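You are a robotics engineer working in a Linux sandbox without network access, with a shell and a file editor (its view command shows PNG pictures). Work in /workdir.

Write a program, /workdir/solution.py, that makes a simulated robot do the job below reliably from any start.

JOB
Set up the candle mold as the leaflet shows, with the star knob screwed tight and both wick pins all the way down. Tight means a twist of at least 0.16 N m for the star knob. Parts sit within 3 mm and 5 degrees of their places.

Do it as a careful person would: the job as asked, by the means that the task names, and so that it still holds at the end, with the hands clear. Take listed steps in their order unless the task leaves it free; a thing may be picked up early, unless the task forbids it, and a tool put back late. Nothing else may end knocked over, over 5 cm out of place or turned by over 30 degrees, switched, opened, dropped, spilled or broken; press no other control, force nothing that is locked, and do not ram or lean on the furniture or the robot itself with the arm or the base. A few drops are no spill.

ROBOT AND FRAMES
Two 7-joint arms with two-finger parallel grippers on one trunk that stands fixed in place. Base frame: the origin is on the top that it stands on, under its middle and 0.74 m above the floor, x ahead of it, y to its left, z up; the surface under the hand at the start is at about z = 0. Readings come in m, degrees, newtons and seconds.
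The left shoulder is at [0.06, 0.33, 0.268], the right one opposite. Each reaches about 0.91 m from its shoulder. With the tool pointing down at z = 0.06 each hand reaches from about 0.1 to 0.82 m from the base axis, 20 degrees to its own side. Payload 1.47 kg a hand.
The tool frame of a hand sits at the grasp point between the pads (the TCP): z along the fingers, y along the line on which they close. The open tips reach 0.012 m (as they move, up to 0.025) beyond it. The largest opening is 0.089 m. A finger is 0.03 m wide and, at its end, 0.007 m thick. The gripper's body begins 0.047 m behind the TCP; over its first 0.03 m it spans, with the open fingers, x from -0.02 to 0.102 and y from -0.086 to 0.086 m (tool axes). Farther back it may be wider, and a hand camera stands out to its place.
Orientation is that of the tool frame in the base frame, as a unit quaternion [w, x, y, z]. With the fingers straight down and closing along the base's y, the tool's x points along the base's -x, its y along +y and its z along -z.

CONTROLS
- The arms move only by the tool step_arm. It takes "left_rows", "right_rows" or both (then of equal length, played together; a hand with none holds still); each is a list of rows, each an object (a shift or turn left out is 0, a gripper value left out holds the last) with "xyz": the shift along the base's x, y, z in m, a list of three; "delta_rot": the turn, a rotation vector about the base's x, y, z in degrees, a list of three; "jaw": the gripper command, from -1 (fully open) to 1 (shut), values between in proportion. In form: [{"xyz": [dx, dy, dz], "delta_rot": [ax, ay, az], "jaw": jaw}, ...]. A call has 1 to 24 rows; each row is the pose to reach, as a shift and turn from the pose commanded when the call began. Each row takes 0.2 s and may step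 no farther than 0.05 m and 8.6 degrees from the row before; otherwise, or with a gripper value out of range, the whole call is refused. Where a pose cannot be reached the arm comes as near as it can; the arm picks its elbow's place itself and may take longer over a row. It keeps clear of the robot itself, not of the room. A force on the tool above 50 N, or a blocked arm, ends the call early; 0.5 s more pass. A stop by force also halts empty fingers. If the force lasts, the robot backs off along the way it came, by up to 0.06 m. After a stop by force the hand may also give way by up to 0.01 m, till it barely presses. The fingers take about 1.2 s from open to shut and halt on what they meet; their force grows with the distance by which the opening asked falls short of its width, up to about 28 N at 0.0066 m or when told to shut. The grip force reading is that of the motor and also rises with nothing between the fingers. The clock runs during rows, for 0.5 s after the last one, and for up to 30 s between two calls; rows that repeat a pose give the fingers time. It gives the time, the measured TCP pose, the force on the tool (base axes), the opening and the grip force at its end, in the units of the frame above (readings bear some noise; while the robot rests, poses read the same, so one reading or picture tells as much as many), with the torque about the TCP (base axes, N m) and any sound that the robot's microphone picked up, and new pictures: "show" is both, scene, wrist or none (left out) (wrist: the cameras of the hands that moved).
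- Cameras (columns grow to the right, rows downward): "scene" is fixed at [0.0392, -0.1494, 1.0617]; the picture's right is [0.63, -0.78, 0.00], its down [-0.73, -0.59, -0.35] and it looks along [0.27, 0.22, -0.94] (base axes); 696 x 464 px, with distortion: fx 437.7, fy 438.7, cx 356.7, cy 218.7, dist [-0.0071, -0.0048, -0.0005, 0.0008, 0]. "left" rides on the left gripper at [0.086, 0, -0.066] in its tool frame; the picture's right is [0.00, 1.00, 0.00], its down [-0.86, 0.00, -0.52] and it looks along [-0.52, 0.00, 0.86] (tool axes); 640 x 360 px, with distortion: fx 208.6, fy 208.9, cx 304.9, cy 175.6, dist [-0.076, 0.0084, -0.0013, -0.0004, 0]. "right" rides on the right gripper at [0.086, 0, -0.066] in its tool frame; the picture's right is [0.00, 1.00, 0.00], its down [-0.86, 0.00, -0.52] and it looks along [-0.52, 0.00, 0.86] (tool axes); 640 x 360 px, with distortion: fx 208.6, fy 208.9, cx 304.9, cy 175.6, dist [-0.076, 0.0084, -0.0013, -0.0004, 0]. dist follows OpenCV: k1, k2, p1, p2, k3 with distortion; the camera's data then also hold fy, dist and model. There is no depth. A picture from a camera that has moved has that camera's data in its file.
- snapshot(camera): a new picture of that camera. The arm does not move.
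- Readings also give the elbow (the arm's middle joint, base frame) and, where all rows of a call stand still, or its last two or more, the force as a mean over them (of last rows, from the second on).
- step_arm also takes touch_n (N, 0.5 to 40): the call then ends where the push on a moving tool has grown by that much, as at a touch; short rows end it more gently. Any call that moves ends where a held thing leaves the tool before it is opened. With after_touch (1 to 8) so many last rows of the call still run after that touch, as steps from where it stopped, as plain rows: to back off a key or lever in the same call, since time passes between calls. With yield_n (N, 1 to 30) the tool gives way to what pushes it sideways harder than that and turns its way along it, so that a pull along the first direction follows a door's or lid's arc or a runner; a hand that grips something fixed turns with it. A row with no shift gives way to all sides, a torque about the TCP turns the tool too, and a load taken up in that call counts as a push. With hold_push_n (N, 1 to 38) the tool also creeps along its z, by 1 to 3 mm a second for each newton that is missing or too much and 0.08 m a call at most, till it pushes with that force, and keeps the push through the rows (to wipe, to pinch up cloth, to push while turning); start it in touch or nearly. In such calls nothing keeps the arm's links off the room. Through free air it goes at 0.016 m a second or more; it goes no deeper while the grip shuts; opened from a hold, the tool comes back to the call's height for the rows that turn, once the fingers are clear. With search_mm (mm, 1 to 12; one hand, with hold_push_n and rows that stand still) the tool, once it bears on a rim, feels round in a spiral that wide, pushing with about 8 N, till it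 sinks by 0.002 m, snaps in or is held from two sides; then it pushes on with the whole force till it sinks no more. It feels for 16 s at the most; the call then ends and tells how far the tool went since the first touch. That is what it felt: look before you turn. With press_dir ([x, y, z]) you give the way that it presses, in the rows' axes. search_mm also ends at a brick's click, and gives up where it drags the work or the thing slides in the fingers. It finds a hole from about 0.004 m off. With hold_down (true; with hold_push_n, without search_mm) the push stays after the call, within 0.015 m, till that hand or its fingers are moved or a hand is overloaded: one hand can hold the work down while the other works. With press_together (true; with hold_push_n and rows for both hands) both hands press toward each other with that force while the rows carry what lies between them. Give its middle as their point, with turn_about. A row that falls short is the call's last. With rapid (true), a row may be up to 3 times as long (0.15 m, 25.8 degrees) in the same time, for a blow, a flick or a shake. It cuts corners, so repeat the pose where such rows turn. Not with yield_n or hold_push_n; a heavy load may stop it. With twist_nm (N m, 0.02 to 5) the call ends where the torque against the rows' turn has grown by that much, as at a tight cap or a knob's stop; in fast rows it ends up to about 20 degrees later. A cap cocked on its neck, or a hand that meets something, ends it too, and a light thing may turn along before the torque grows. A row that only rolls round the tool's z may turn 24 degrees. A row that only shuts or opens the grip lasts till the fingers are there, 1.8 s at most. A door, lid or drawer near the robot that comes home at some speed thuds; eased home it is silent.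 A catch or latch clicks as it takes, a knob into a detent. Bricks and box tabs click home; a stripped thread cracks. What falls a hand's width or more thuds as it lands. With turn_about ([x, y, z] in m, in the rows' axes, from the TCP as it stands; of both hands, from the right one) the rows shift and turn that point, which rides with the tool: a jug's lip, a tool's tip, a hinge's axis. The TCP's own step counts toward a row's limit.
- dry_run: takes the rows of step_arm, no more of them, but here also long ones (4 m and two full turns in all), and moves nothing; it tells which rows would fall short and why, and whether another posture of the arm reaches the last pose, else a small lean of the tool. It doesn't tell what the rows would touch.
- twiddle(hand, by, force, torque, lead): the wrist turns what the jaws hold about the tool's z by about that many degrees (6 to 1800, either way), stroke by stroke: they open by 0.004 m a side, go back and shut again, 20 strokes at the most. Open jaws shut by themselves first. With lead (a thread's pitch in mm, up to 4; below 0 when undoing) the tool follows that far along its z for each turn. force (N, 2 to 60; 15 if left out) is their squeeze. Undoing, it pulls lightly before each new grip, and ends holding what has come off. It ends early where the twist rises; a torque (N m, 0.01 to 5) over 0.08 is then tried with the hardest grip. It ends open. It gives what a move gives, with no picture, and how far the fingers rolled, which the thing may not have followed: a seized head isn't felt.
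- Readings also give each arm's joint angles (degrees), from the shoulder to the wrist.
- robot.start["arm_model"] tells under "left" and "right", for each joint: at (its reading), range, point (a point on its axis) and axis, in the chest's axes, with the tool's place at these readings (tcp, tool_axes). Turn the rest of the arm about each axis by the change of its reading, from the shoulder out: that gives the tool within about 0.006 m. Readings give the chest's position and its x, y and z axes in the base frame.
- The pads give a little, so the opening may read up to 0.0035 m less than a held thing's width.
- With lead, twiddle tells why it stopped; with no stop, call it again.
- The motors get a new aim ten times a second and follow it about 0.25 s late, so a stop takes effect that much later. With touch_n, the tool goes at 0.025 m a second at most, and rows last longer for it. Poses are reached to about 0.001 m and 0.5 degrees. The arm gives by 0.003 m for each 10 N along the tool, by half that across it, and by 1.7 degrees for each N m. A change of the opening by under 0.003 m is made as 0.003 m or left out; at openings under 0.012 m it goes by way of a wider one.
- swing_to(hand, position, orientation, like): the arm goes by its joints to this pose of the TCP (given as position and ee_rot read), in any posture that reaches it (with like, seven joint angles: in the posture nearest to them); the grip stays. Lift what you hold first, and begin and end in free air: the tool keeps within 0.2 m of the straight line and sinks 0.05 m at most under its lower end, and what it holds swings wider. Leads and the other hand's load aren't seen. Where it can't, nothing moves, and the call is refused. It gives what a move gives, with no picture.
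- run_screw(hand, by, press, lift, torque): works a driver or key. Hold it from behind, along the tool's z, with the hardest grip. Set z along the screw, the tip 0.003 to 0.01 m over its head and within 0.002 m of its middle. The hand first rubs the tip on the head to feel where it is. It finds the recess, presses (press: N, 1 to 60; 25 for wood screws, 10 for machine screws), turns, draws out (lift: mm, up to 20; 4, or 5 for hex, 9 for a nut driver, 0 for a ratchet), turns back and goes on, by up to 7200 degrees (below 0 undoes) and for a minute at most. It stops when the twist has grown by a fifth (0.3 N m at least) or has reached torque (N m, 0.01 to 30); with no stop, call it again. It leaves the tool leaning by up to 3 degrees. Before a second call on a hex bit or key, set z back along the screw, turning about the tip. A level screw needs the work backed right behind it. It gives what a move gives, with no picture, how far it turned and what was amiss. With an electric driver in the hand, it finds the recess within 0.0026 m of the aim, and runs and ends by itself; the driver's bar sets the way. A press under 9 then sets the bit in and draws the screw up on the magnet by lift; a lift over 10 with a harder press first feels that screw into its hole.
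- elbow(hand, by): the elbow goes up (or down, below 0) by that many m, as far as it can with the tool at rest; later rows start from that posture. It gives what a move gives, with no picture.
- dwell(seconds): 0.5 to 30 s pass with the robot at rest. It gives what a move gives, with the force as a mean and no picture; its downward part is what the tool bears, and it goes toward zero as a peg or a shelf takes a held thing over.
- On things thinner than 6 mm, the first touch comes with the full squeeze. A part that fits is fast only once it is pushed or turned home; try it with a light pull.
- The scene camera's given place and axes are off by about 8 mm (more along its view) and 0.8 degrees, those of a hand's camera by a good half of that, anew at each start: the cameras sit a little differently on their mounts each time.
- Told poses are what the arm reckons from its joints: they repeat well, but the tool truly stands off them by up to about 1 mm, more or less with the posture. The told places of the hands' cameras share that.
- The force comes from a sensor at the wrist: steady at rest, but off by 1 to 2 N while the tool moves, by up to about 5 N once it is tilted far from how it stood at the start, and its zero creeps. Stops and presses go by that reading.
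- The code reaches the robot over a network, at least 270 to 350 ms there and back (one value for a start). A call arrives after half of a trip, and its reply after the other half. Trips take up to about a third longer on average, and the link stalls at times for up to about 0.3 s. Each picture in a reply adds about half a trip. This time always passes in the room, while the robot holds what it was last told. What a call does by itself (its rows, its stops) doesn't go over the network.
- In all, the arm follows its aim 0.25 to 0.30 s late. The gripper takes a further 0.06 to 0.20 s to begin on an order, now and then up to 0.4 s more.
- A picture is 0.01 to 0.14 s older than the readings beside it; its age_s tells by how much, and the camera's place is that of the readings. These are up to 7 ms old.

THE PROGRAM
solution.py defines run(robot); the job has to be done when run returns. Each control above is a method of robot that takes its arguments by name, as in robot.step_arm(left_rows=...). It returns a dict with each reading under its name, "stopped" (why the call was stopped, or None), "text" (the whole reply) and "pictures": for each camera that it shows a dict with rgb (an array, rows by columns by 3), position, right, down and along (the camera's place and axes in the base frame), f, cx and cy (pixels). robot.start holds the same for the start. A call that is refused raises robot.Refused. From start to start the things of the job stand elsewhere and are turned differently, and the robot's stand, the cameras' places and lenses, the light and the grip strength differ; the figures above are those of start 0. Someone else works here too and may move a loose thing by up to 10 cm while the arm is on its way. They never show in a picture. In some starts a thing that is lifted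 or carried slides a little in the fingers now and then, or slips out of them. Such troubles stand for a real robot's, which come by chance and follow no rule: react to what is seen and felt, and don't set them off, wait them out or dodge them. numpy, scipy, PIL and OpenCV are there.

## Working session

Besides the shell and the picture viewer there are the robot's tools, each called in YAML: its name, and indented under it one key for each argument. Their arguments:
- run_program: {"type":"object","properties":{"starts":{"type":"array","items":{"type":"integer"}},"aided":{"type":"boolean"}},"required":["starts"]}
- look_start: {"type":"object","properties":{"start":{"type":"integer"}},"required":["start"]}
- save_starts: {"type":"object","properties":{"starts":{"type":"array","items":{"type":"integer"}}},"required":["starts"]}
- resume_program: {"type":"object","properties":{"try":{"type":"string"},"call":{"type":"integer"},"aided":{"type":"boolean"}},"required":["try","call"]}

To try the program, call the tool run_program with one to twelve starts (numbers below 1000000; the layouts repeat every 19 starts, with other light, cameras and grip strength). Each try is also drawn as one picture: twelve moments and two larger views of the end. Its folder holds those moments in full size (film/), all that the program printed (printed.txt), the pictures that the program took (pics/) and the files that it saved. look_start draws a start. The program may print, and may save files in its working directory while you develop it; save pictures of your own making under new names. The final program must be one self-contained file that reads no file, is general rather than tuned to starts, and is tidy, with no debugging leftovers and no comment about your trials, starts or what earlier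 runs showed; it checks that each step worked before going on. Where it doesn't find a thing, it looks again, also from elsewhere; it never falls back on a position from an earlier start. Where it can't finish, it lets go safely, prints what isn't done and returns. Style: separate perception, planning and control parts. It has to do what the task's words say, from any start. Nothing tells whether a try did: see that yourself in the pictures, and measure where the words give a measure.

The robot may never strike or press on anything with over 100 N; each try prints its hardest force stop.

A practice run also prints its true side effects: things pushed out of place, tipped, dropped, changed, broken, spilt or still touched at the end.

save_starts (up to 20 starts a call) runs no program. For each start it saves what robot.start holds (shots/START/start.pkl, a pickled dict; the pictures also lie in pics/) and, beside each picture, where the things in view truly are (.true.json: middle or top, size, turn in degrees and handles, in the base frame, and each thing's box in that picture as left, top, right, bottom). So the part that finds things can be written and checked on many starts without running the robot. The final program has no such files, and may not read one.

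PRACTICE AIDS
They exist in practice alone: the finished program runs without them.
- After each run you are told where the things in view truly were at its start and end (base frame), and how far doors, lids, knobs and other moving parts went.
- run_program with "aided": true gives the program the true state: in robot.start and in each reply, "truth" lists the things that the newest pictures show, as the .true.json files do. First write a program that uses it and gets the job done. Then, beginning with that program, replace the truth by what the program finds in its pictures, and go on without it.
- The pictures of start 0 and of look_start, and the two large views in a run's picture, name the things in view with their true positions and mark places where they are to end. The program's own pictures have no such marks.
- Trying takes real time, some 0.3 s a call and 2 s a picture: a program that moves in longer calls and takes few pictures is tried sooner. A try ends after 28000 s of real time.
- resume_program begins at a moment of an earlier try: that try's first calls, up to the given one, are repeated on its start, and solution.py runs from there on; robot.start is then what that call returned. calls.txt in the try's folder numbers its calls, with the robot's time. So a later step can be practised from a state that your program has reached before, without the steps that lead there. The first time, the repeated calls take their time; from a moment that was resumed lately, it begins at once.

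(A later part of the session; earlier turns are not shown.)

```bash
cd /workdir; cat runs/045_start226/log.txt | cut -c1-200 | sed -n '150,330p'
```

```text
>> fetch 
<< fetch 46
>> take ('se:r-120*', 18.8)
   c87 t196 swing r   -> [467.0, -222.1, 174.8] F[-0.5, 1.5, 0.2] Tz0.02 op67.6/0 
>> look_at 
   c88 view27
<< look_at ('seal', None, 0.97)
   c89 t198 step_ r 4x xyz=[0.0, 0.0, -127.5]  -> [466.7, -222.3, 46.9] F[-0.3, 1.6, 0.4] Tz0.05 op67.6/0 
>> look_at 
   c90 view28
<< look_at ('seal', None, 0.9)
   c91 t202 step_ r 6x xyz=[-17.0, 31.6, -20.3] delta_rot=[0.09, 1.38, -0.2] {'touch_n': 5} -> [449.8, -190.6, 27.0] F[-0.1, 1.5, 0.5] Tz0.07 op67.6/0 
   c92 t204 step_ r 1x jaw=1.0  -> [450.9, -191.3, 27.7] F[-1.5, 0.7, 4.3] Tz0.05 op45.2/25 
   c93 t206 step_ r 5x xyz=[0.0, 0.0, 146.6] delta_rot=[-0.09, -1.38, 0.2]  -> [449.2, -190.5, 174.1] F[-0.4, 1.6, 0.0] Tz0.02 op45.2/24 
   c94 view29
>> check_hold 
<< check_hold (None, [0.29, 0.5, 0.7, 0.75])
>> deliver 
>> set_down 
   c95 t209 swing r   -> [448.0, -183.3, 178.2] F[0.7, 1.2, -0.8] Tz0.14 op45.2/24 
   c96 view30
>> check_hold 
<< check_hold (None, [0.71, 0.76, 0.77, 0.78])
   c97 t211 step_ r 4x xyz=[0.0, -0.0, -137.2] delta_rot=[-0.03, 0.01, 0.05]  -> [448.0, -182.9, 41.2] F[0.5, 1.3, -0.5] Tz0.14 op45.2/24 
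   c98 t214 step_ r 12x xyz=[0.0, 0.0, -12.0] {'touch_n': 3} -> [447.9, -182.6, 35.0] F[0.9, 1.2, -0.1] Tz0.14 op45.2/24 stopped in row 9 (right hand): the force on the tool changed by as much as was 
   c99 t215 step_ r 1x jaw=-0.53  -> [447.9, -182.6, 35.0] F[0.9, 1.2, -0.4] Tz0.15 op68.0/0 
   c100 t217 step_ r 3x xyz=[27.5, -9.7, 27.4]  -> [475.4, -192.7, 62.0] F[0.9, 1.2, -0.5] Tz0.15 op68.0/0 
   c101 t219 step_ r 3x xyz=[-0.3, -0.7, 112.6] delta_rot=[-0.0, -0.19, -0.02]  -> [474.6, -193.2, 175.5] F[0.9, 1.0, -0.5] Tz0.13 op68.0/0 
>> search 
   c102 view31
<< search [('base', [475.0, -51.0, 68.0], 0), ('seal', [443.0, -181.0, 9.0], 178), [('seal', 1)]]
>> fetch 
<< fetch 56
>> take ('se:r-120*', 18.7)
   c103 t230 swing r   -> [474.3, -217.2, 174.5] F[-0.3, 1.9, -0.1] Tz0.12 op68.0/0 
>> look_at 
   c104 view32
<< look_at ('seal', None, 0.96)
   c105 t233 step_ r 4x xyz=[0.0, 0.0, -127.3]  -> [474.8, -217.4, 47.6] F[0.1, 1.7, 0.4] Tz0.13 op68.0/0 
>> look_at 
   c106 view33
<< look_at ('seal', None, 0.92)
   c107 t236 step_ r 6x xyz=[-22.4, 27.9, -19.9] delta_rot=[-1.98, 1.64, 0.14] {'touch_n': 5} -> [452.4, -189.1, 27.8] F[0.4, 1.5, 0.3] Tz0.14 op68.0/0 
   c108 t238 step_ r 1x jaw=1.0  -> [451.9, -188.8, 28.3] F[0.4, 1.4, 0.3] Tz0.15 op45.2/25 
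   c109 t240 step_ r 5x xyz=[0.0, 0.0, 146.4] delta_rot=[1.98, -1.64, -0.14]  -> [451.7, -188.9, 174.6] F[-0.1, 1.5, 0.2] Tz0.09 op45.2/25 
   c110 view34
>> check_hold 
<< check_hold (None, [0.41, 0.59, 0.76, 0.8])
>> deliver 
>> set_down 
   c111 t242 swing r   -> [449.0, -184.8, 177.9] F[0.8, 1.6, -0.9] Tz0.19 op45.2/25 
   c112 view35
>> check_hold 
<< check_hold (None, [0.81, 0.84, 0.84, 0.85])
   c113 t245 step_ r 4x xyz=[-0.0, -0.1, -137.2]  -> [449.0, -184.4, 40.9] F[0.7, 1.5, -0.6] Tz0.17 op45.2/25 
   c114 t248 step_ r 12x xyz=[0.0, 0.0, -12.0] {'touch_n': 3} -> [448.4, -184.4, 33.8] F[0.9, 1.5, 0.2] Tz0.19 op45.2/24 stopped in row 10 (right hand): the force on the tool changed by as much as was
   c115 t250 step_ r 1x jaw=-0.53  -> [448.4, -184.4, 33.7] F[1.2, 1.4, -0.3] Tz0.19 op68.0/0 
   c116 t251 step_ r 3x xyz=[28.1, -11.5, 26.0]  -> [476.7, -195.7, 59.4] F[1.0, 1.3, -0.4] Tz0.17 op68.0/0 
   c117 t252 step_ r 3x xyz=[0.2, 0.0, 115.3] delta_rot=[-0.04, -0.23, -0.21]  -> [476.8, -195.8, 175.0] F[0.6, 1.3, -0.7] Tz0.15 op68.0/0 
>> search 
   c118 view36
<< search [('base', [475.0, -51.0, 68.0], 0), ('seal', [442.0, -182.0, 9.0], 180), [('seal', 1)]]
>> fetch 
<< fetch 68
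>> take ('se:r-120*', 18.5)
   c119 t265 swing r   -> [478.1, -211.2, 174.7] F[0.3, 1.5, -0.2] Tz0.17 op68.0/0 
>> look_at 
   c120 view37
<< look_at ('seal', None, 0.97)
   c121 t268 step_ r 4x xyz=[0.0, 0.0, -126.4]  -> [478.9, -211.3, 48.2] F[0.3, 1.7, 0.3] Tz0.17 op68.0/0 
>> look_at 
   c122 view38
<< look_at ('seal', None, 0.94)
   c123 t271 step_ r 7x xyz=[-26.0, 22.6, -20.8] delta_rot=[-0.59, 2.14, 0.01] {'touch_n': 5} -> [452.5, -188.5, 27.7] F[0.6, 1.6, 0.2] Tz0.21 op68.0/0 
   c124 t274 step_ r 1x jaw=1.0  -> [452.9, -188.7, 28.1] F[0.9, 1.5, 0.5] Tz0.24 op45.2/25 
   c125 t275 step_ r 5x xyz=[0.0, 0.0, 146.2] delta_rot=[0.59, -2.14, -0.01]  -> [452.3, -188.4, 173.7] F[0.6, 1.8, -0.5] Tz0.21 op45.2/25 
   c126 view39
>> check_hold 
<< check_hold (None, [0.35, 0.51, 0.69, 0.75])
>> deliver 
>> set_down 
   c127 t277 swing r   -> [448.4, -183.4, 178.3] F[1.1, 1.6, -0.7] Tz0.2 op45.2/25 
   c128 view40
>> check_hold 
<< check_hold (None, [0.69, 0.74, 0.75, 0.77])
   c129 t280 step_ r 4x xyz=[-0.1, -0.2, -137.1]  -> [448.1, -183.4, 40.4] F[0.9, 1.4, -1.1] Tz0.17 op45.2/25 
   c130 t282 step_ r 12x xyz=[0.0, 0.0, -12.0] {'touch_n': 3} -> [448.2, -183.4, 34.3] F[0.3, 1.2, 0.2] Tz0.16 op45.2/25 stopped in row 9 (right hand): the force on the tool changed by as much as was 
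   c131 t284 step_ r 1x jaw=-0.53  -> [448.3, -183.4, 34.3] F[0.7, 1.3, -0.4] Tz0.16 op68.0/0 
   c132 t285 step_ r 2x xyz=[28.0, -11.3, 26.2]  -> [476.5, -195.5, 60.9] F[0.8, 1.4, -0.3] Tz0.16 op68.0/0 
   c133 t287 step_ r 3x xyz=[0.2, -0.3, 114.5] delta_rot=[-0.08, -0.12, 0.1]  -> [476.3, -195.3, 174.7] F[0.8, 1.2, -0.9] Tz0.15 op68.0/0 
>> search 
   c134 view41
<< search [('base', [475.0, -50.0, 68.0], 0), ('seal', [442.0, -181.0, 9.0], 176), [('seal', 1)]]
>> fetch 
<< fetch 79
>> take ('se:r-120*', 19.0)
   c135 t299 swing r   -> [447.6, -224.8, 174.8] F[-0.7, 1.3, 1.1] Tz-0.09 op68.0/0 
>> look_at 
   c136 view42
<< look_at ('seal', None, 0.98)
   c137 t302 step_ r 4x xyz=[0.0, 0.0, -123.7]  -> [448.3, -225.3, 50.5] F[-1.0, 1.1, 0.8] Tz-0.12 op68.0/0 
>> look_at 
   c138 view43
<< look_at ('seal', None, 0.85)
   c139 t306 step_ r 7x xyz=[-2.9, 33.5, -23.2] delta_rot=[3.0, -1.49, 0.2] {'touch_n': 5} -> [444.5, -191.3, 27.8] F[-1.3, 1.4, 1.0] Tz-0.17 op68.0/0 
   c140 t308 step_ r 1x jaw=1.0  -> [445.5, -191.6, 28.5] F[-1.2, 1.0, 1.5] Tz-0.17 op45.2/25 
   c141 t310 step_ r 5x xyz=[0.0, 0.0, 146.6] delta_rot=[-3.0, 1.49, -0.2]  -> [444.4, -191.9, 174.7] F[-1.3, 1.2, 0.7] Tz-0.16 op45.2/25 
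   c142 view44
>> check_hold 
<< check_hold (None, [0.26, 0.41, 0.82, 0.84])
>> deliver 
>> set_down 
   c143 t313 swing r   -> [448.4, -182.8, 178.8] F[1.0, 1.4, -0.7] Tz0.16 op45.2/25 
   c144 view45
>> check_hold 
<< check_hold (None, [0.81, 0.83, 0.82, 0.83])
   c145 t315 step_ r 4x xyz=[-0.0, -0.1, -137.2]  -> [447.4, -183.8, 41.1] F[1.2, 1.3, -0.6] Tz0.17 op45.2/25 
   c146 t318 step_ r 12x xyz=[0.0, 0.0, -12.0] {'touch_n': 3} -> [447.4, -183.8, 34.9] F[0.7, 0.9, 0.0] Tz0.12 op45.2/25 stopped in row 9 (right hand): the force on the tool changed by as much as was 
   c147 t320 step_ r 1x jaw=-0.53  -> [447.4, -183.8, 34.9] F[1.0, 1.1, -0.3] Tz0.14 op68.0/0 
   c148 t321 step_ r 2x xyz=[26.7, -10.3, 28.0]  -> [474.2, -193.8, 63.2] F[1.0, 1.1, -0.7] Tz0.14 op68.0/0 
   c149 t322 step_ r 3x xyz=[0.4, 0.4, 112.1] delta_rot=[-0.1, 0.11, 0.12]  -> [474.7, -193.4, 175.6] F[1.1, 1.1, -0.8] Tz0.14 op68.0/0 
>> search 
   c150 view46
<< search [('base', [475.0, -50.0, 68.0], 0), ('seal', [443.0, -181.0, 9.0], 180), [('seal', 1)]]
>> fetch 
<< fetch 92
>> take ('se:r-120*', 18.9)
   c151 t337 swing r   -> [489.2, -171.9, 174.8] F[2.1, 1.0, -0.8] Tz0.08 op68.0/0 
>> look_at 
   c152 view47
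<< look_at ('seal', None, 0.97)
   c153 t339 step_ r 4x xyz=[0.0, 0.0, -126.3]  -> [489.3, -172.5, 48.6] F[1.9, 1.3, -0.4] Tz0.12 op68.0/0 
>> look_at 
   c154 view48
<< look_at ('seal', None, 0.92)
   c155 t343 step_ r 6x xyz=[-34.8, -6.8, -19.7] delta_rot=[-0.71, 0.09, -0.01] {'touch_n': 5} -> [454.2, -179.0, 29.1] F[1.7, 1.2, -0.5] Tz0.11 op68.0/0 
   c156 t345 step_ r 1x jaw=1.0  -> [454.0, -179.5, 29.4] F[2.0, 0.8, 0.1] Tz0.08 op44.8/24 
   c157 t347 step_ r 5x xyz=[0.0, 0.0, 146.0] delta_rot=[0.71, -0.09, 0.01]  -> [453.7, -179.5, 174.9] F[1.7, 1.3, -0.9] Tz0.13 op44.8/24 
   c158 view49
>> check_hold 
<< check_hold (None, [0.46, 0.58, 0.74, 0.79])
>> deliver 
>> set_down 
   c159 t350 swing r   -> [448.6, -184.4, 177.9] F[1.1, 1.4, -0.7] Tz0.19 op44.8/25 
   c160 view50
>> check_hold 
<< check_hold (None, [0.68, 0.76, 0.77, 0.8])
   c161 t352 step_ r 4x xyz=[0.1, 0.2, -137.1]  -> [448.9, -183.5, 41.0] F[1.4, 1.4, -0.7] Tz0.21 op44.8/24 
   c162 t354 step_ r 12x xyz=[0.0, 0.0, -12.0] {'touch_n': 3} -> [448.5, -183.8, 34.5] F[0.8, 1.3, 0.3] Tz0.18 op44.8/24 stopped in row 9 (right hand): the force on the tool changed by as much as was 
   c163 t356 step_ r 1x jaw=-0.53  -> [448.5, -183.8, 34.5] F[1.1, 1.2, -0.3] Tz0.18 op67.6/0 
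   c164 t358 step_ r 2x xyz=[28.8, -10.9, 25.5]  -> [477.2, -194.7, 60.2] F[1.2, 1.2, -0.4] Tz0.17 op67.6/0 
   c165 t359 step_ r 3x xyz=[0.3, -0.2, 115.0] delta_rot=[0.14, 0.05, 0.06]  -> [478.3, -194.9, 175.9] F[0.7, 1.1, -0.5] Tz0.14 op67.6/0 
>> search 
   c166 view51
<< search [('base', [475.0, -50.0, 68.0], 0), ('seal', [442.0, -181.0, 9.0], 179), [('seal', 1)]]
>> fetch 
<< fetch 105
>> take ('se:r-120*', 18.7)
   c167 t373 swing r   -> [487.8, -181.5, 174.8] F[1.4, 1.4, -0.8] Tz0.17 op67.6/0 
>> look_at 
   c168 view52
<< look_at ('seal', None, 0.95)
   c169 t376 step_ r 4x xyz=[0.0, 0.0, -125.4]  -> [488.2, -182.1, 48.8] F[1.6, 1.1, -0.3] Tz0.14 op67.6/0 
>> look_at 
   c170 view53
<< look_at ('seal', None, 0.92)
   c171 t379 step_ r 6x xyz=[-35.2, 0.5, -21.4] delta_rot=[0.58, 0.52, -0.09] {'touch_n': 5} -> [452.7, -181.4, 28.2] F[1.7, 1.2, -0.6] Tz0.15 op67.6/0 
   c172 t382 step_ r 1x jaw=1.0  -> [453.5, -181.3, 28.5] F[2.0, 1.4, -0.2] Tz0.17 op44.8/25 
   c173 t384 step_ r 5x xyz=[0.0, 0.0, 145.5] delta_rot=[-0.58, -0.52, 0.09]  -> [453.5, -181.5, 173.6] F[1.6, 1.0, -1.0] Tz0.14 op44.8/25 
   c174 view54
>> check_hold 
<< check_hold (None, [0.2, 0.46, 0.71, 0.75])
>> deliver 
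>> set_down 
   c175 t386 swing r   -> [447.5, -183.7, 179.2] F[1.0, 1.0, -0.8] Tz0.12 op44.8/24 
   c176 view55
>> check_hold 
<< check_hold (None, [0.72, 0.76, 0.76, 0.77])
   c177 t388 step_ r 4x xyz=[0.0, -0.0, -137.2]  -> [446.9, -183.7, 40.8] F[0.8, 1.1, -0.7] Tz0.13 op44.8/25 
   c178 t391 step_ r 12x xyz=[0.0, 0.0, -12.0] {'touch_n': 3} -> [447.1, -184.0, 35.4] F[1.1, 0.9, 0.0] Tz0.14 op44.8/25 stopped in row 9 (right hand): the force on the tool changed by as much as was 
   c179 t392 step_ r 1x jaw=-0.53  -> [447.1, -184.0, 35.3] F[1.2, 0.9, -0.5] Tz0.13 op67.6/0 
```

```bash
cd /workdir; cat dev/src/38_planner.py; cat dev/src/50_job.py
```

```text
THREAD_START = 150.0
STOPOVER_COST, HIGHEST_COST = 1.5, 40
OPEN_PLACE = np.array([0.45, -0.2, 0.0])

# An overturned part is let go in one of these attitudes: (least tilt that counts as overturned, attitudes).
RIGHTING = {"seal": (100, list(spin("y", (55, 62)))), "yoke": (60, [spin("y", 90)]),
            "knob": (100, [spin("y", 88) @ spin("z", 30)])}
FREE_TURN = {"seal": 180, "tube": 45, "yoke": 90, "knob": 45, "pin": 45}

# Places from which the left hand looks over the table, and the right one mirrored: (x, y, yaw, pitch).
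LOOKOUTS = ((0.32, 0.2, 0, 15), (0.5, 0.0, -90, 15))
MORE_LOOKOUTS = ((0.4, 0.3, 90, 15), (0.55, 0.1, 0, 15), (0.4, 0.1, 160, 10))
LOOKOUT_HEIGHT = 0.38


def downward(x, y, z, yaw, pitch=0.0):
    return shift(x, y, z) @ spin("z", yaw) @ spin("x", 180) @ spin("y", pitch)


@dataclass
class Goal:
    """Where a part is to be put: into its seat, or down on the mat, turned by up to some angle, to be taken anew."""
    pose: np.ndarray
    on_mold: bool
    free_turn: float = 180.0


@dataclass
class Transfer:
    cost: float
    part: Thing
    grasp: Grasp
    take: Visit
    goal: Goal


class Planner:
    """Chooses arms, grasps and ways for the scene as it is known."""

    def __init__(self, arms, scene, joints_of):
        self.arms, self.scene, self.joints_of = arms, scene, joints_of
        self.unseen = []
        self.setbacks = Counter()
        self.rest = {}
        for side, arm in arms.items():
            postures = arm.postures(downward(0.2, 0.6 * OUTWARD[side], 0.40, 60 * OUTWARD[side]))
            self.rest[side] = postures[arm.strain(postures).argmin()]

    def space(self, side, without=None, other_joints=None):
        """What an arm has to avoid, with the other arm at rest unless its joints are given."""
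        solids = [solid for thing in self.scene.things if thing not in (without, self.scene.held)
                  for solid in thing.solids()]
        return Space(self.arms[side], solids + self.unseen, self.arms[OTHER[side]],
                     self.rest[OTHER[side]] if other_joints is None else other_joints)

    def posture(self, side, pose):
        """The easiest free posture for a tool pose, or None."""
        postures = self.arms[side].postures(pose)
        if len(postures):
            postures = postures[self.space(side).path_gaps(postures, FULL_OPENING) > 0.005]
        return postures[self.arms[side].strain(postures).argmin()] if len(postures) else None

    def high_views(self, side, lookouts):
        for x, y, yaw, pitch in lookouts:
            yield self.posture(side, downward(x, y * OUTWARD[side], LOOKOUT_HEIGHT, yaw * OUTWARD[side], pitch))

    def round_views(self, side, middle):
        """Postures that look at a point on the table from three sides."""
        for turn in bearing(middle - self.arms[side].shoulder) + np.array([-100, 0, 100]):
            postures = (self.posture(side, downward(*middle[:2], z, turn) @ shift(-0.03)) for z in (0.2, 0.27))
            yield from itertools.islice((joints for joints in postures if joints is not None), 1)

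    def put(self, side, part, grasp, goal, joints):
        """The visit that puts a held part at its goal, or None.

        The knob has to sit in line with the wrist. If the fingers are in the way, a part may be let go
        a little over the mat, and a pin a little over its seat.
        """
        screwing = goal.on_mold and part.kind == "knob"
        if screwing and not grasp.in_line:
            return None
        if goal.on_mold:
            poses = goal.pose @ twins_of(part.kind, any_turn=screwing)
        else:
            twins, middle = goal.pose @ twins_of(part.kind, 2), Thing(part.kind, goal.pose).middle
            tools = twins @ grasp.pose
            poses = (shift(*middle) @ spin("z", np.arange(-goal.free_turn, goal.free_turn, 15))
                     @ moved(twins[np.argmin(np.abs(tools[:, 2, 1]) + tools[:, 2, 2])], -middle))
        space, gaps = self.space(side, part), [0.0]
        if part.kind == "pin" or not goal.on_mold:
            gaps += [0.008, 0.016] + [0.03, 0.045] * (part.kind == "seal")
        for gap in gaps:
            lift = 0.01 + (ENTRY_DEPTH[part.kind] - gap) * goal.on_mold
            visit = best_visit(space, part.kind, shift(z=0.003 + gap) @ poses, grasp, joints, False, lift,
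                               THREAD_START * screwing)
            if visit:
                return replace(visit, cost=visit.cost + 200 * gap, gap=gap)
        return None

    def takes(self, part, stands_for=None, fineness=1):
        """The ways of taking a part: (least cost, part, grasp, a function that plans the visit)."""
        lift = ENTRY_DEPTH[part.kind] + 0.01 if self.scene.at_mold(part) else 0.05 if part.kind == "pin" else 0.02
        poses = part.pose @ twins_of(part.kind, 12 / fineness)
        grasps = [*usual_grasps(part.kind), *other_grasps(part.kind, 15 // fineness)]
        return [(grasp.cost + self.setbacks[part.kind, side, grasp.pitch], stands_for or part, grasp,
                 cache(partial(best_visit, space, part.kind, poses, grasp, self.joints_of(side), True, lift)))
                for side in SIDES for space in [self.space(side, stands_for or part)] for grasp in grasps]

    def transfer(self, takes, goal, limit):
        """The cheapest of the takes, if there is one under the limit, after which the part can be put at the goal."""
        best = None
        for cost, part, grasp, plan in sorted(takes, key=lambda take: take[0]):
            if cost + 1.5 > limit:
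                break
            take = not (goal.on_mold and part.kind == "knob" and not grasp.in_line) and plan()
            put = take and cost + take.cost + 0.5 < limit and self.put(take.side, part, grasp, goal, take.joints)
            if put and cost + take.cost + put.cost < limit:
                best = Transfer(cost + take.cost + put.cost, part, grasp, take, goal)
                limit = best.cost
        return best

    def stopovers(self, part, near, attitude=np.eye(4)):
        """Goals on bare mat, apart from everything and from each other, nearest to a point first.

        A part that is not upright there has its top toward the robot, give or take its free turn.
        """
        spots, lying = self.scene.bare_spots, Thing(part.kind, frame(attitude[:3, :3]))
        foot = np.r_[lying.middle[:2], lying.points()[:, 2].min()]
        for solid in self.scene.solids(part):
            spots = spots[solid.distance(spots + 0.005 * UP) > 0.05 + part.size / 2]
        while len(spots):
            spot = spots[np.linalg.norm(spots - near, axis=1).argmin()]
            spots = spots[np.linalg.norm(spots - spot, axis=1) > 0.07]
            pose = shift(*spot) @ spin("z", bearing(-spot) - bearing(attitude[:3, 2])) @ moved(lying.pose, -foot)
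            yield Goal(pose, False, 180 if lying.tilt < 5 else FREE_TURN[part.kind])

    def by_stopover(self, part, takes, seat, limit):
        """The cheapest transfer that stands the part where it is easily fitted from; its cost includes that."""
        best = None
        for near in ((part.middle + seat.pose[:3, 3]) / 2, OPEN_PLACE):
            for stop in itertools.islice(self.stopovers(part, near), 4):
                second = self.transfer(self.takes(Thing(part.kind, stop.pose), part), seat, min(limit - 3, 7))
                first = second and self.transfer(takes, stop, limit - second.cost - STOPOVER_COST)
                if first:
                    best = replace(first, cost=first.cost + second.cost + STOPOVER_COST)
                    limit = best.cost - 1
        return best

    def to_open_place(self, part, takes):
        """A transfer that turns an overturned part a good way back, or else just brings it to an open place.

        The knob is laid on its side and the yoke stood on its end. A seal is leant on its edge and tips upright.
        """
        overturned, turned = RIGHTING.get(part.kind, (180, []))
        for attitude in turned * (part.tilt > overturned) + [part.pose]:
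            stops = (stop for stop in self.stopovers(part, OPEN_PLACE, attitude)
                     if np.linalg.norm(stop.pose[:2, 3] - part.pose[:2, 3]) > 0.06)
            for stop in itertools.islice(stops, 5):
                if transfer := self.transfer(takes, stop, HIGHEST_COST):
                    return transfer
        return None

    def fetch(self, parts, seat):
        """A transfer of one of the parts into the seat, or to a place from which that is easier.

        A part that has fallen onto the mold comes first.
        """
        parts = [part for part in parts if self.scene.floor_under(part.middle[None])[0] > BOARD[2]] or parts
        for fineness in (1, 3):
            takes = {part: self.takes(part, fineness=fineness) for part in parts}
            best = self.transfer(sum(takes.values(), []), seat, HIGHEST_COST)
            for part in parts:
                if part.kind != "pin" and (best is None or best.cost > 8):
                    best = self.by_stopover(part, takes[part], seat, best.cost if best else HIGHEST_COST) or best
            for part in parts:
                best = best or self.to_open_place(part, takes[part])
            if best:
                return best
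        raise Stuck(f"no way was found to take the {parts[0].kind}")


# ======================================================================================================
# The job
# ======================================================================================================

STEPS = [("seal", -1), ("seal", 1), ("tube", -1), ("tube", 1), ("yoke", 0), ("knob", 0), ("pin", -1), ("pin", 1)]
TRIES_A_STEP = 30
PECKS = 0.0012 * np.array([(0, 0), (1, 0), (-1, 0), (0, 1), (0, -1), (2, 0), (-2, 0),
                           (1.2, 1.2), (-1.2, 1.2), (1.2, -1.2), (-1.2, -1.2)])
PIN_SLIDE = 0.025


@dataclass
class Hold:
    """A part in a hand: how it was taken, where it sits in the tool frame, and how often fitting it has failed."""
    side: str
    transfer: Transfer
    place: np.ndarray
    failures: int = 0


class Job:
    def __init__(self, robot):
        self.hands = Hands(robot)
        self.arms = {side: Arm(side, robot.start) for side in SIDES}
        self.scene = Scene([arm.column(0.065) for arm in self.arms.values()])
        self.planner = Planner(self.arms, self.scene, self.hands.joints)
        self.mounts = {side: Mount(carry(invert(self.hands.pose(side)), robot.start["pictures"][side]["position"]))
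                       for side in SIDES}
        self.side = SIDES[0]
        self.hold = None
        self.way_back = []
        self.trying = None
        self.knob_tight = False

    # ---- Getting about and looking

    @property
    def mold(self):
        if not self.scene.of_kind("base"):
            raise Moved("the base is not where it was")
        return self.scene.of_kind("base")[0]

    def swing_to(self, side, goal):
        hands, barred = self.hands, []
        load = Thing(self.scene.held.kind, self.hold.place) if self.hold and self.hold.side == side else None
        while np.abs(hands.joints(side) - goal).max() > 2:
            space = self.planner.space(side, other_joints=hands.joints(OTHER[side]))
            path = len(barred) < 8 and Route(space, hands.joints(side), goal, hands.opening(side), load, barred).find()
            if not path:
                raise Barred(f"no free way was found for the {side} arm")
            try:
                for joints in path:
                    hands.swing(self.arms[side], joints)
                return
            except Barred:
                barred.append((hands.joints(side), joints))

    def park(self, side):
        if not self.hands.is_at(side, self.arms[side].tool(self.planner.rest[side]), 0.02, 20):
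            self.swing_to(side, self.planner.rest[side])

    def travel(self, side, joints):
        self.park(OTHER[side])
        self.side = side
        self.swing_to(side, joints)

    def view(self, side):
        if self.hold:
            self.scene.held.pose = self.hands.pose(self.hold.side) @ self.hold.place
        return View(self.hands.picture(side), self.mounts[side], self.hands.pose(side), self.hands.opening(side))

    def views_from(self, side, postures):
        """Takes a picture from each posture that the arm can get to."""
        for joints in postures:
            if joints is not None:
                try:
                    self.travel(side, joints)
                except Trouble as trouble:
                    print(f"A view is left out: {trouble}.")
                else:
                    yield self.view(side)

    def look_over_table(self):
        """Finds the table, the leaflet, the base and some marks roughly, from high up; returns the views."""
        scene, views = self.scene, []
        self.planner.unseen = [box(0.8, 1.4, 0, 0.28, x=0.65)]
        for side in SIDES:
            self.hands.lift(side, max(LOOKOUT_HEIGHT - self.hands.height(side), 0))
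        for lookouts in (LOOKOUTS, MORE_LOOKOUTS):
            scene.things = []
            for side in SIDES[::-1]:
                views += self.views_from(side, self.planner.high_views(side, lookouts))
            scene.map_table(views)
            scene.discover(views, views, ("leaflet", "base", "board", "seal", "yoke"))
            if not scene.missing("leaflet") and not scene.missing("base"):
                return views
        raise Stuck("the leaflet or the base was not found")

    def survey(self):
        """Learns how each camera sits by looking at the base from three sides, and then finds all things."""
        scene, planner = self.scene, self.planner
        overviews = self.look_over_table()
        planner.unseen = [box(0.9, 1.4, 0, 0.135, x=0.6)]
        views = list(overviews)
        for side in SIDES:
            close = list(self.views_from(side, planner.round_views(side, self.mold.middle)))
            mount = self.mounts[side]
            mount.pose, mount.doubt = frame(), MOUNT_DOUBT
            far = [view for view in overviews if view.mount is mount]
            if len(close) < 2 or not scene.calibrate(mount, far + close):
                raise Moved("the views of the base do not agree")
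            views += close
        scene.start_anew(overviews, views)
        planner.unseen = []

    def search(self, step):
        """Looks for what is missing, from where the hand is, round the mold and from high up, till the step can go on.

        The fewer the views, the more clearly a thing has to show in them.
        """
        scene, near, high = self.scene, [self.view(self.side)], []
        if step[0] in CAUGHT and scene.missing(step[0]) and not scene.missing("base") and not self.hold:
            scene.update(near, self.mold.middle)
            close = list(self.views_from(self.side, self.planner.round_views(self.side, self.mold.middle)))
            scene.look_on_mold(*step, close or near)
            near += close
        for lookouts, least in (((), CLEAR_SCORE), (LOOKOUTS, FAIR_SCORE), (MORE_LOOKOUTS, -np.inf)):
            for side in (self.side, OTHER[self.side]):
                high += self.views_from(side, self.planner.high_views(side, lookouts))
            scene.discover(high or near, near + high, [kind for kind in KIT if scene.missing(kind)], least)
            if not scene.missing("base") and not scene.missing(step[0]):
                return

    def look_at(self, target, earlier=()):
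        """Measures the target, its neighbours and what the hand holds; ends the try if any has moved."""
        view = self.view(self.side)
        if self.hold:
            self.check_hold(view)
        if self.scene.update([*earlier, view], target.middle, target) > 0.007:
            raise Moved(f"things at the {target.kind} are not as they were")
        return view

    # ---- Taking and letting go

    def slipped(self):
        return self.hold is not None and not self.hands.holds(self.hold.side, self.hold.transfer.grasp.width)

    def check_hold(self, view):
        if self.slipped():
            raise Moved(f"the {self.scene.held.kind} slipped out")
        tool = self.hands.pose(self.hold.side)
        if not self.scene.measure_held(view, tool, self.hands.opening(self.hold.side)):
            print(f"The {self.scene.held.kind} does not show well in the hand.")
        self.hold.place = invert(tool) @ self.scene.held.pose

    def take(self, transfer):
        part, grasp, visit = transfer.part, transfer.grasp, transfer.take
        side, (above, near, at) = visit.side, visit.way_in
        planned = at @ invert(grasp.pose)
        self.hands.grip(side, grasp.wide)
        self.travel(side, visit.joints)
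        first = self.look_at(part)
        self.way_back = [above]
        self.hands.go(side, [near])
        self.look_at(part, [first])
        change = nearest_twin(part.kind, part.pose, planned) @ invert(planned)
        self.way_back = [change @ near, above]
        self.hands.go(side, [change @ near, change @ at], step=0.008, touch_n=5)
        tool = self.hands.pose(side)
        self.hands.grip(side, 0)
        if not self.hands.holds(side, grasp.width):
            self.hands.grip(side, grasp.wide)
            raise Trouble(f"the fingers did not close on the {part.kind} as planned")
        self.hold, self.scene.held = Hold(side, transfer, invert(tool) @ change @ planned), part
        self.way_back = [moved(corner, (change @ at - at)[:3, 3]) for corner in visit.way_out]
        self.back_away()
        self.check_hold(self.view(side))

    def back_away(self):
        """Draws the hand back into free air, also after a part has slipped out on that way."""
        corners, self.way_back = self.way_back, []
        if corners and self.hands.move(self.side, corners) and self.slipped():
            self.hands.move(self.side, corners[-1:])

    def let_go(self, visit):
        """Opens the fingers and draws them back; returns the part."""
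        side, part = self.side, self.scene.held
        part.pose = self.hands.pose(side) @ self.hold.place
        self.hands.grip(side, self.hold.transfer.grasp.wide)
        self.hold = self.scene.held = None
        self.way_back = [visit.way_out[-1]]
        self.hands.move(side, [self.hands.aim(side) @ shift(z=-BACK_OFF)], step=0.02)
        return part

    def plan_put(self, goal):
        hold = self.hold
        grasp = replace(hold.transfer.grasp, pose=invert(hold.place))
        return self.planner.put(hold.side, self.scene.held, grasp, goal, self.hands.joints(hold.side))

    def set_down(self):
        """Puts the held part on bare mat: where that was planned, or else nearby, upright or as it is held."""
        side, part, planned = self.hold.side, self.scene.held, self.hold.transfer.goal
        nearby = [itertools.islice(self.planner.stopovers(part, part.middle, attitude), 10)
                  for attitude in (frame(), part.pose)]
        goals = itertools.chain([] if planned.on_mold else [planned], *nearby)
        visit = next(filter(None, map(self.plan_put, goals)), None)
        if visit is None:
            raise Trouble(f"no place was found to set the {part.kind} down")
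        pose = visit.way_in[-1] @ self.hold.place
        self.travel(side, visit.joints)
        view = self.view(side)
        self.check_hold(view)
        if self.scene.update([view], pose[:3, 3]) > 0.007:
            raise Moved("things near the bare mat are not as they were")
        self.way_back = [visit.way_in[0]]
        self.hands.go(side, [moved(pose, 0.005 * UP) @ invert(self.hold.place)])
        self.hands.sink(side, 0.006 if visit.gap else 0.012, 0.001)
        self.let_go(visit)
        part.pose = nearest_twin(part.kind, moved(part.pose, -part.points()[:, 2].min() * UP), frame())
        if part.tilt < 5 or part.kind == "yoke":
            self.scene.update([self.view(side)], part.middle, part)
        else:  # It comes to rest in its own way, and is looked for afresh.
            self.scene.lose(part)
        self.back_away()

    # ---- Fitting

    def sight(self, step, like):
        """Measures the seat and the held part; returns the tool pose, turned like another, that seats the part."""
        (kind, end), view = step, self.look_at(self.mold)
        seat, tool = self.mold.pose @ seat_of(kind, end), self.hands.pose(self.side)
        if kind == "pin":
            seat = self.scene.pin_seat(self.mold, end, view)
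            self.hold.place = invert(tool) @ swivel_to_tip(view, self.scene.held.pose, tool[:3, 1])
        return nearest_twin(kind, seat, like, any_turn=kind == "knob") @ invert(self.hold.place)

    def insert(self, step, visit):
        """Lowers the held part into its seat; where it lands on a rim, it tries again a little to the side.

        A pin that binds on the last stretch is left to slide the rest of the way.
        """
        side, kind, hands = self.side, step[0], self.hands
        entry, like = ENTRY_DEPTH[kind], visit.way_in[-1] @ self.hold.place
        hover, play = (entry + 0.025, PIN_SLIDE - visit.gap) if kind == "pin" else (entry + 0.01, 0.003)
        tool = self.sight(step, like)
        for peck in PECKS:
            self.way_back = [moved(tool, hover * UP), visit.way_in[0]]
            hands.go(side, self.way_back[:1], step=0.015)
            tool = self.sight(step, like)
            ahead = unit(tool[:3, 0] * (1, 1, 0))
            tool = moved(tool, peck[0] * ahead + peck[1] * np.cross(UP, ahead))
            hands.go(side, [moved(tool, (entry + 0.003) * UP)], step=0.008)
            if kind == "knob":
                hands.lower(side, tool[2, 3] + entry)
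                if hands.start_thread(self.arms[side]):
                    self.knob_tight = hands.screw_down(self.arms[side])
                    return
            elif hands.lower(side, tool[2, 3] + visit.gap) < play:
                return
        raise Trouble(f"the {kind} does not go in")

    def deliver(self, step):
        """Puts the held part into its seat and checks that it sits there; sets it down if it is held unsuitably."""
        kind, end = step
        suits = self.scene.held.kind == kind and self.hold.failures < (3 if kind == "pin" else 1)
        visit = suits and self.plan_put(Goal(self.mold.pose @ seat_of(kind, end), True))
        if not visit:
            self.set_down()
            return
        self.travel(self.hold.side, visit.joints)
        self.insert(step, visit)
        part = self.let_go(visit)
        if not self.scene.seat(part, end, self.view(self.side)):
            self.knob_tight &= kind != "knob"
            raise Trouble(f"the {kind} does not sit in its place")
        self.back_away()

    # ---- The order of things

    def steps_left(self):
        fitted = [part for mold in self.scene.of_kind("base") for part in mold.fitted] or self.scene.last_fitted
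        done = {(part.kind, round(part.pose[0, 3] / CAVITY_X)) for part in fitted}
        return [step for step in STEPS if step not in done]

    def work_on(self, step):
        if not self.scene.calibrated:
            self.survey()
        if any(self.scene.missing(kind) for kind in KIT):
            self.search(step)
        if step not in self.steps_left():
            return
        if not self.hold:
            parts = self.scene.of_kind(step[0])
            if not parts:
                raise Stuck(f"no {step[0]} was found")
            transfer = self.planner.fetch(parts, Goal(self.mold.pose @ seat_of(*step), True))
            self.trying = (step[0], transfer.take.side, transfer.grasp.pitch)
            self.take(transfer)
        self.deliver(step)

    def recover(self, trouble, kind):
        """Backs away, and makes sure that the next try rests on a new look or takes another way."""
        self.back_away()
        if self.slipped():
            self.hands.grip(self.hold.side, self.hold.transfer.grasp.wide)
            self.scene.lose(self.scene.held)
            self.hold = self.scene.held = None
        elif isinstance(trouble, Stuck):
            for part in self.scene.of_kind(kind):
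                self.scene.give_up(part)
        elif not isinstance(trouble, Moved):
            self.planner.setbacks[self.trying] = 2 * self.planner.setbacks[self.trying] + 3
            if self.hold:
                self.hold.failures += 1

    def assemble(self):
        tries = Counter()
        while self.steps_left() and tries[self.steps_left()[0]] < TRIES_A_STEP:
            step, self.trying = self.steps_left()[0], None
            tries[step] += 1
            try:
                self.work_on(step)
            except Trouble as trouble:
                print(f"At the {step[0]}: {trouble}.")
                tries[step] += 4 * isinstance(trouble, Stuck)
                self.recover(trouble, step[0])

    def finish(self):
        """Sets down what is still held, takes the hands away and tells how the job stands."""
        for _ in range(3):
            try:
                if self.hold:
                    self.set_down()
                self.park(self.side)
                break
            except Trouble as trouble:
                print(f"While clearing away: {trouble}.")
                self.recover(trouble, None)
        left = [f"a {kind} is not fitted" for kind, _ in self.steps_left()]
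        left += ["the knob is not tight"] * (not self.knob_tight)
        print("Not done: " + ", ".join(left) + "." if left else "The mold is set up.")


def run(robot):
    job = Job(robot)
    job.assemble()
    job.finish()
```

```bash
cd /workdir; cat dev/src/10_parts.py | sed -n 1,171p; cat dev/z21.py
```

```text
# ======================================================================================================
# The kit. Each part has its origin under its middle and its z upward as it sits in the finished mold.
# ======================================================================================================

PLATE = (0.170, 0.076, 0.012)
CAVITY_X, RECESS_RADIUS, RECESS_FLOOR = 0.045, 0.026, 0.010
POST_RADIUS, POST_TOP = 0.004, 0.124
FLANGE_RADIUS, FLANGE_TOP, PLUG_RADIUS, SEAL_TOP = 0.025, 0.010, 0.0215, 0.018
TUBE_RADIUS, BORE_RADIUS, TUBE_LENGTH = 0.0244, 0.0219, 0.0848
YOKE, BOSS_HEIGHT = (0.146, 0.020, 0.018), 0.006
HUB_RADIUS, HUB_TOP, STAR_RADIUS, STAR_FLATS, KNOB_TOP = 0.008, 0.011, 0.018, 0.032, 0.023
SHAFT_RADIUS, HEAD_RADIUS, HEAD_BOTTOM, PIN_TOP = 0.002, 0.007, 0.096, 0.118
THREAD_PITCH_MM, SNUG_TWIST, TIGHT_TWIST = 1.25, 0.12, 0.28
BOARD = (0.170, 0.190, 0.009)
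HOLDER_RADIUS, HOLDER_TOP, PIN_IN_HOLDER = 0.016, 0.049, 0.011
LEAFLET_WIDTH, LEAFLET_LENGTH, LEAFLET_LEAN, LEAFLET_DEPTH = 0.420, 0.297, 27.0, 0.193

TUBE_SEAT = RECESS_FLOOR + FLANGE_TOP
YOKE_TOP = TUBE_SEAT + TUBE_LENGTH + YOKE[2] - BOSS_HEIGHT
SEAT_HEIGHT = {"seal": RECESS_FLOOR, "tube": TUBE_SEAT, "yoke": YOKE_TOP - YOKE[2], "knob": YOKE_TOP,
               "pin": YOKE_TOP - HEAD_BOTTOM}
ENTRY_DEPTH = {"seal": PLATE[2] - RECESS_FLOOR, "tube": SEAL_TOP - FLANGE_TOP, "knob": POST_TOP - YOKE_TOP,
               "yoke": POST_TOP - YOKE_TOP + YOKE[2] - BOSS_HEIGHT, "pin": HEAD_BOTTOM}

SOLIDS = {
    "base": [box(PLATE[0], PLATE[1], 0, PLATE[2]), drum(POST_RADIUS, 0, POST_TOP)],
    "seal": [drum(FLANGE_RADIUS, 0, FLANGE_TOP), drum(PLUG_RADIUS, FLANGE_TOP, SEAL_TOP)],
    "tube": [drum(TUBE_RADIUS, 0, TUBE_LENGTH)],
    "yoke": [box(YOKE[0], YOKE[1], 0, YOKE[2])],
    "knob": [drum(HUB_RADIUS, 0, HUB_TOP), drum(STAR_RADIUS, HUB_TOP, KNOB_TOP)],
    "pin": [drum(SHAFT_RADIUS, 0, HEAD_BOTTOM), drum(HEAD_RADIUS, HEAD_BOTTOM, PIN_TOP)],
    "board": [box(BOARD[0], BOARD[1], 0, BOARD[2])],
    "holder": [drum(HOLDER_RADIUS, 0, HOLDER_TOP)],
    "leaflet": [box(LEAFLET_WIDTH, 0.02, 0, LEAFLET_LENGTH + 0.006, y=0.008).at(spin("x", -LEAFLET_LEAN)),
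                box(LEAFLET_WIDTH, LEAFLET_DEPTH, 0, 0.01, y=0.097), box(LEAFLET_WIDTH, 0.10, 0, 0.16, y=0.135),
                box(0.26, 0.025, 0, 0.26).at(shift(y=0.172) @ spin("x", 8))],
}


def lathe(*profile, x=0.0, y=0.0):
    """Points on a round body with these (radius, height) corners."""
    return np.vstack([ring(radius, 36, z) for radius, z in profile]) + (x, y, 0)


def slab(length, width, corner, *heights, x=0.0):
    """Points round a rectangle with rounded corners, at each height."""
    arcs = carry(spin("z", 7.5), ring(corner, 24))
    outline = arcs + np.sign(arcs) * (length / 2 - corner, width / 2 - corner, 0)
    return np.vstack([outline + (x, 0, z) for z in heights])


def boss(x):
    """Points on one of the yoke's bosses: a chamfered disc with flat sides."""
    points = lathe((0.0198, 0), (0.0215, 0.002), (0.0215, BOSS_HEIGHT), x=x)
    half_width = np.where(points[:, 2] > 0, 0.0095, 0.008)
    points[:, 1] = np.clip(points[:, 1], -half_width, half_width)
    return points


def lobe(turn):
    """Points round one lobe of the star knob."""
    angle = np.arange(-18, 19, 4.0)
    radius = 0.0151 + 0.0026 * np.cos(np.radians(6 * angle))
    outline = np.vstack([radius[:, None] * spin("z", turn + angle)[:, :3, 0], np.zeros(3)])
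    return np.vstack([outline + 0.0116 * UP, outline + 0.0224 * UP])


# Convex lumps, with their paints, whose joint outline is what a camera sees of a part.
LUMPS = {
    "base": [("metal", lathe((POST_RADIUS, PLATE[2]), (POST_RADIUS, POST_TOP - 0.002), (0.0028, POST_TOP)))],
    "seal": [("red", lathe((0.024, 0), (FLANGE_RADIUS, 0.001), (FLANGE_RADIUS, FLANGE_TOP))),
             ("red", lathe((PLUG_RADIUS, FLANGE_TOP), (PLUG_RADIUS, 0.014), (0.0198, SEAL_TOP)))],
    "tube": [("metal", lathe((TUBE_RADIUS, 0), (TUBE_RADIUS, TUBE_LENGTH)))],
    "yoke": [("yellow", slab(YOKE[0], YOKE[1], 0.005, BOSS_HEIGHT, YOKE[2]))]
    + [("yellow", boss(x)) for x in (-CAVITY_X, CAVITY_X)],
    "knob": [("slate", lathe((HUB_RADIUS, 0), (HUB_RADIUS, HUB_TOP))),
             ("slate", lathe((0.0136, 0.0116), (0.0136, 0.0224)))] + [("slate", lobe(60 * k)) for k in range(6)],
    "pin": [("metal", lathe((0.001, 0), (SHAFT_RADIUS, 0.002), (SHAFT_RADIUS, HEAD_BOTTOM))),
            ("blue", lathe((0.006, HEAD_BOTTOM), (HEAD_RADIUS, 0.097), (HEAD_RADIUS, 0.116), (0.0053, PIN_TOP)))],
    "board": [("not mat", slab(BOARD[0], BOARD[1], 0.010, 0, BOARD[2]))],
    "holder": [("not mat", lathe((HOLDER_RADIUS, 0), (HOLDER_RADIUS, HOLDER_TOP)))],
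    "leaflet": [("pale or not mat", carry(pose, slab(LEAFLET_WIDTH, length, 0.001, 0))) for pose, length in (
        (spin("x", 90 - LEAFLET_LEAN) @ shift(y=LEAFLET_LENGTH / 2), LEAFLET_LENGTH),
        (shift(y=LEAFLET_DEPTH / 2 + 0.01), LEAFLET_DEPTH - 0.02))],
}

# Rims of flat faces that are brighter than what lies beyond: (points, face up 1 or down -1, outer 1 or hole -1).
RIMS = {
    "base": [(slab(PLATE[0], PLATE[1], 0.010, PLATE[2]), 1, 1)]
    + [(lathe((RECESS_RADIUS, PLATE[2]), x=x), 1, -1) for x in (-CAVITY_X, CAVITY_X)],
    "seal": [(lathe((0.005, SEAL_TOP)), 1, -1)],
    "tube": [(lathe((radius, z)), face, side) for radius, side in ((TUBE_RADIUS, 1), (BORE_RADIUS, -1))
             for z, face in ((0, -1), (TUBE_LENGTH, 1))],
    "yoke": [(lathe((radius, z), x=x), face, -1)
             for x, radius, bottom in ((-CAVITY_X, 0.0023, 0), (0, 0.0043, BOSS_HEIGHT), (CAVITY_X, 0.0023, 0))
             for z, face in ((bottom, -1), (YOKE[2], 1))],
}

# Lines along the yoke's faces that no step or hole crosses: (points, the face's normal).
PLAIN_ON_YOKE = [(lattice(np.arange(-0.069, 0.0695, 0.001), (y,), (z,)), normal) for side in (-1, 1)
                 for y, z, normal in ((0.0065 * side, YOKE[2], UP), (YOKE[1] / 2 * side, 0.012, (0, side, 0)))]


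def seat_of(kind, end):
    """A part's pose on the base, at its end -1 or 1, or (0) on the post."""
    return shift(end * CAVITY_X, 0, SEAT_HEIGHT[kind])


def spread(shifts, turns):
    """The covariance of a pose from its deviations along (m) and about (degrees) three axes."""
    return np.diag(np.r_[np.broadcast_to(shifts, 3), np.radians(np.broadcast_to(turns, 3))] ** 2)


def spread_about(joint, shifts, turns, middle):
    """The same for deviations along and about a joint's axes, for a body whose middle lies elsewhere."""
    axes = joint[:3, :3]
    lever = np.block([[axes, np.cross(axes.T, middle - joint[:3, 3]).T], [np.zeros((3, 3)), axes]])
    return lever @ spread(shifts, turns) @ lever.T


def twins_of(kind, step=12, any_turn=False):
    """Motions that leave a part looking the same; round parts, or on request all, turn in these steps."""
    periods = {} if any_turn else {"base": 180, "board": 90, "leaflet": 360, "yoke": 180, "knob": 60}
    turns = spin("z", np.arange(0, 360, periods.get(kind, step)))
    if kind == "tube":
        return np.concatenate([turns, shift(z=TUBE_LENGTH) @ spin("x", 180) @ turns])
    return turns


def nearest_twin(kind, pose, like, any_turn=False):
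    """Of the poses in which a part looks the same, the one that is turned most like another."""
    twins = pose @ twins_of(kind, 0.5, any_turn)
    return twins[(twins[:, :3, :3] * like[:3, :3]).sum((1, 2)).argmax()]


@dataclass(eq=False)
class Thing:
    """A thing with its pose, the doubt about that pose, and the parts fitted to it (posed in its own frame)."""
    kind: str
    pose: np.ndarray
    doubt: np.ndarray = field(default_factory=lambda: spread(0.01, 10))
    fitted: list = field(default_factory=list)

    def members(self):
        return [(self.kind, self.pose)] + [(part.kind, self.pose @ part.pose) for part in self.fitted]

    def solids(self):
        return [solid.at(pose) for kind, pose in self.members() for solid in SOLIDS[kind]]

    def points(self):
        return carry(self.pose, np.vstack([points for _, points in LUMPS[self.kind]]))

    def gap_to(self, pose):
        """How far the thing's points lie from where they would be in that pose, at the most."""
        own = np.vstack([points for _, points in LUMPS[self.kind]])
        return np.linalg.norm(carry(nearest_twin(self.kind, pose, self.pose), own) - self.points(), axis=1).max()

    @property
    def middle(self):
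        points = self.points()
        return (points.min(0) + points.max(0)) / 2

    @property
    def size(self):
        return np.ptp(self.points(), axis=0).max()

    @property
    def tilt(self):
        return angle_between(self.pose[:3, 2], UP)
from kn import *
run=sys.argv[1]; ns=list(map(int,sys.argv[3:])); sc,w,M=known(run,int(sys.argv[2]))
for h,m in M.items(): print(h,(m.pose[:3,3]*1000).round(1),S.Rotation.from_matrix(m.pose[:3,:3]).as_rotvec(degrees=True).round(2))
ims=[]
for n in ns:
    v=pickle.load(open(f'/workdir/runs/{run}/view{n:03d}.pkl','rb')); w=view_of(v,M)
    im=draw(w,sc.things); cv2.putText(im,f"{n} {v['side']}",(4,18),0,0.6,(255,255,0),2); ims.append(im)
tile(ims,2,'/tmp/b.png')
```

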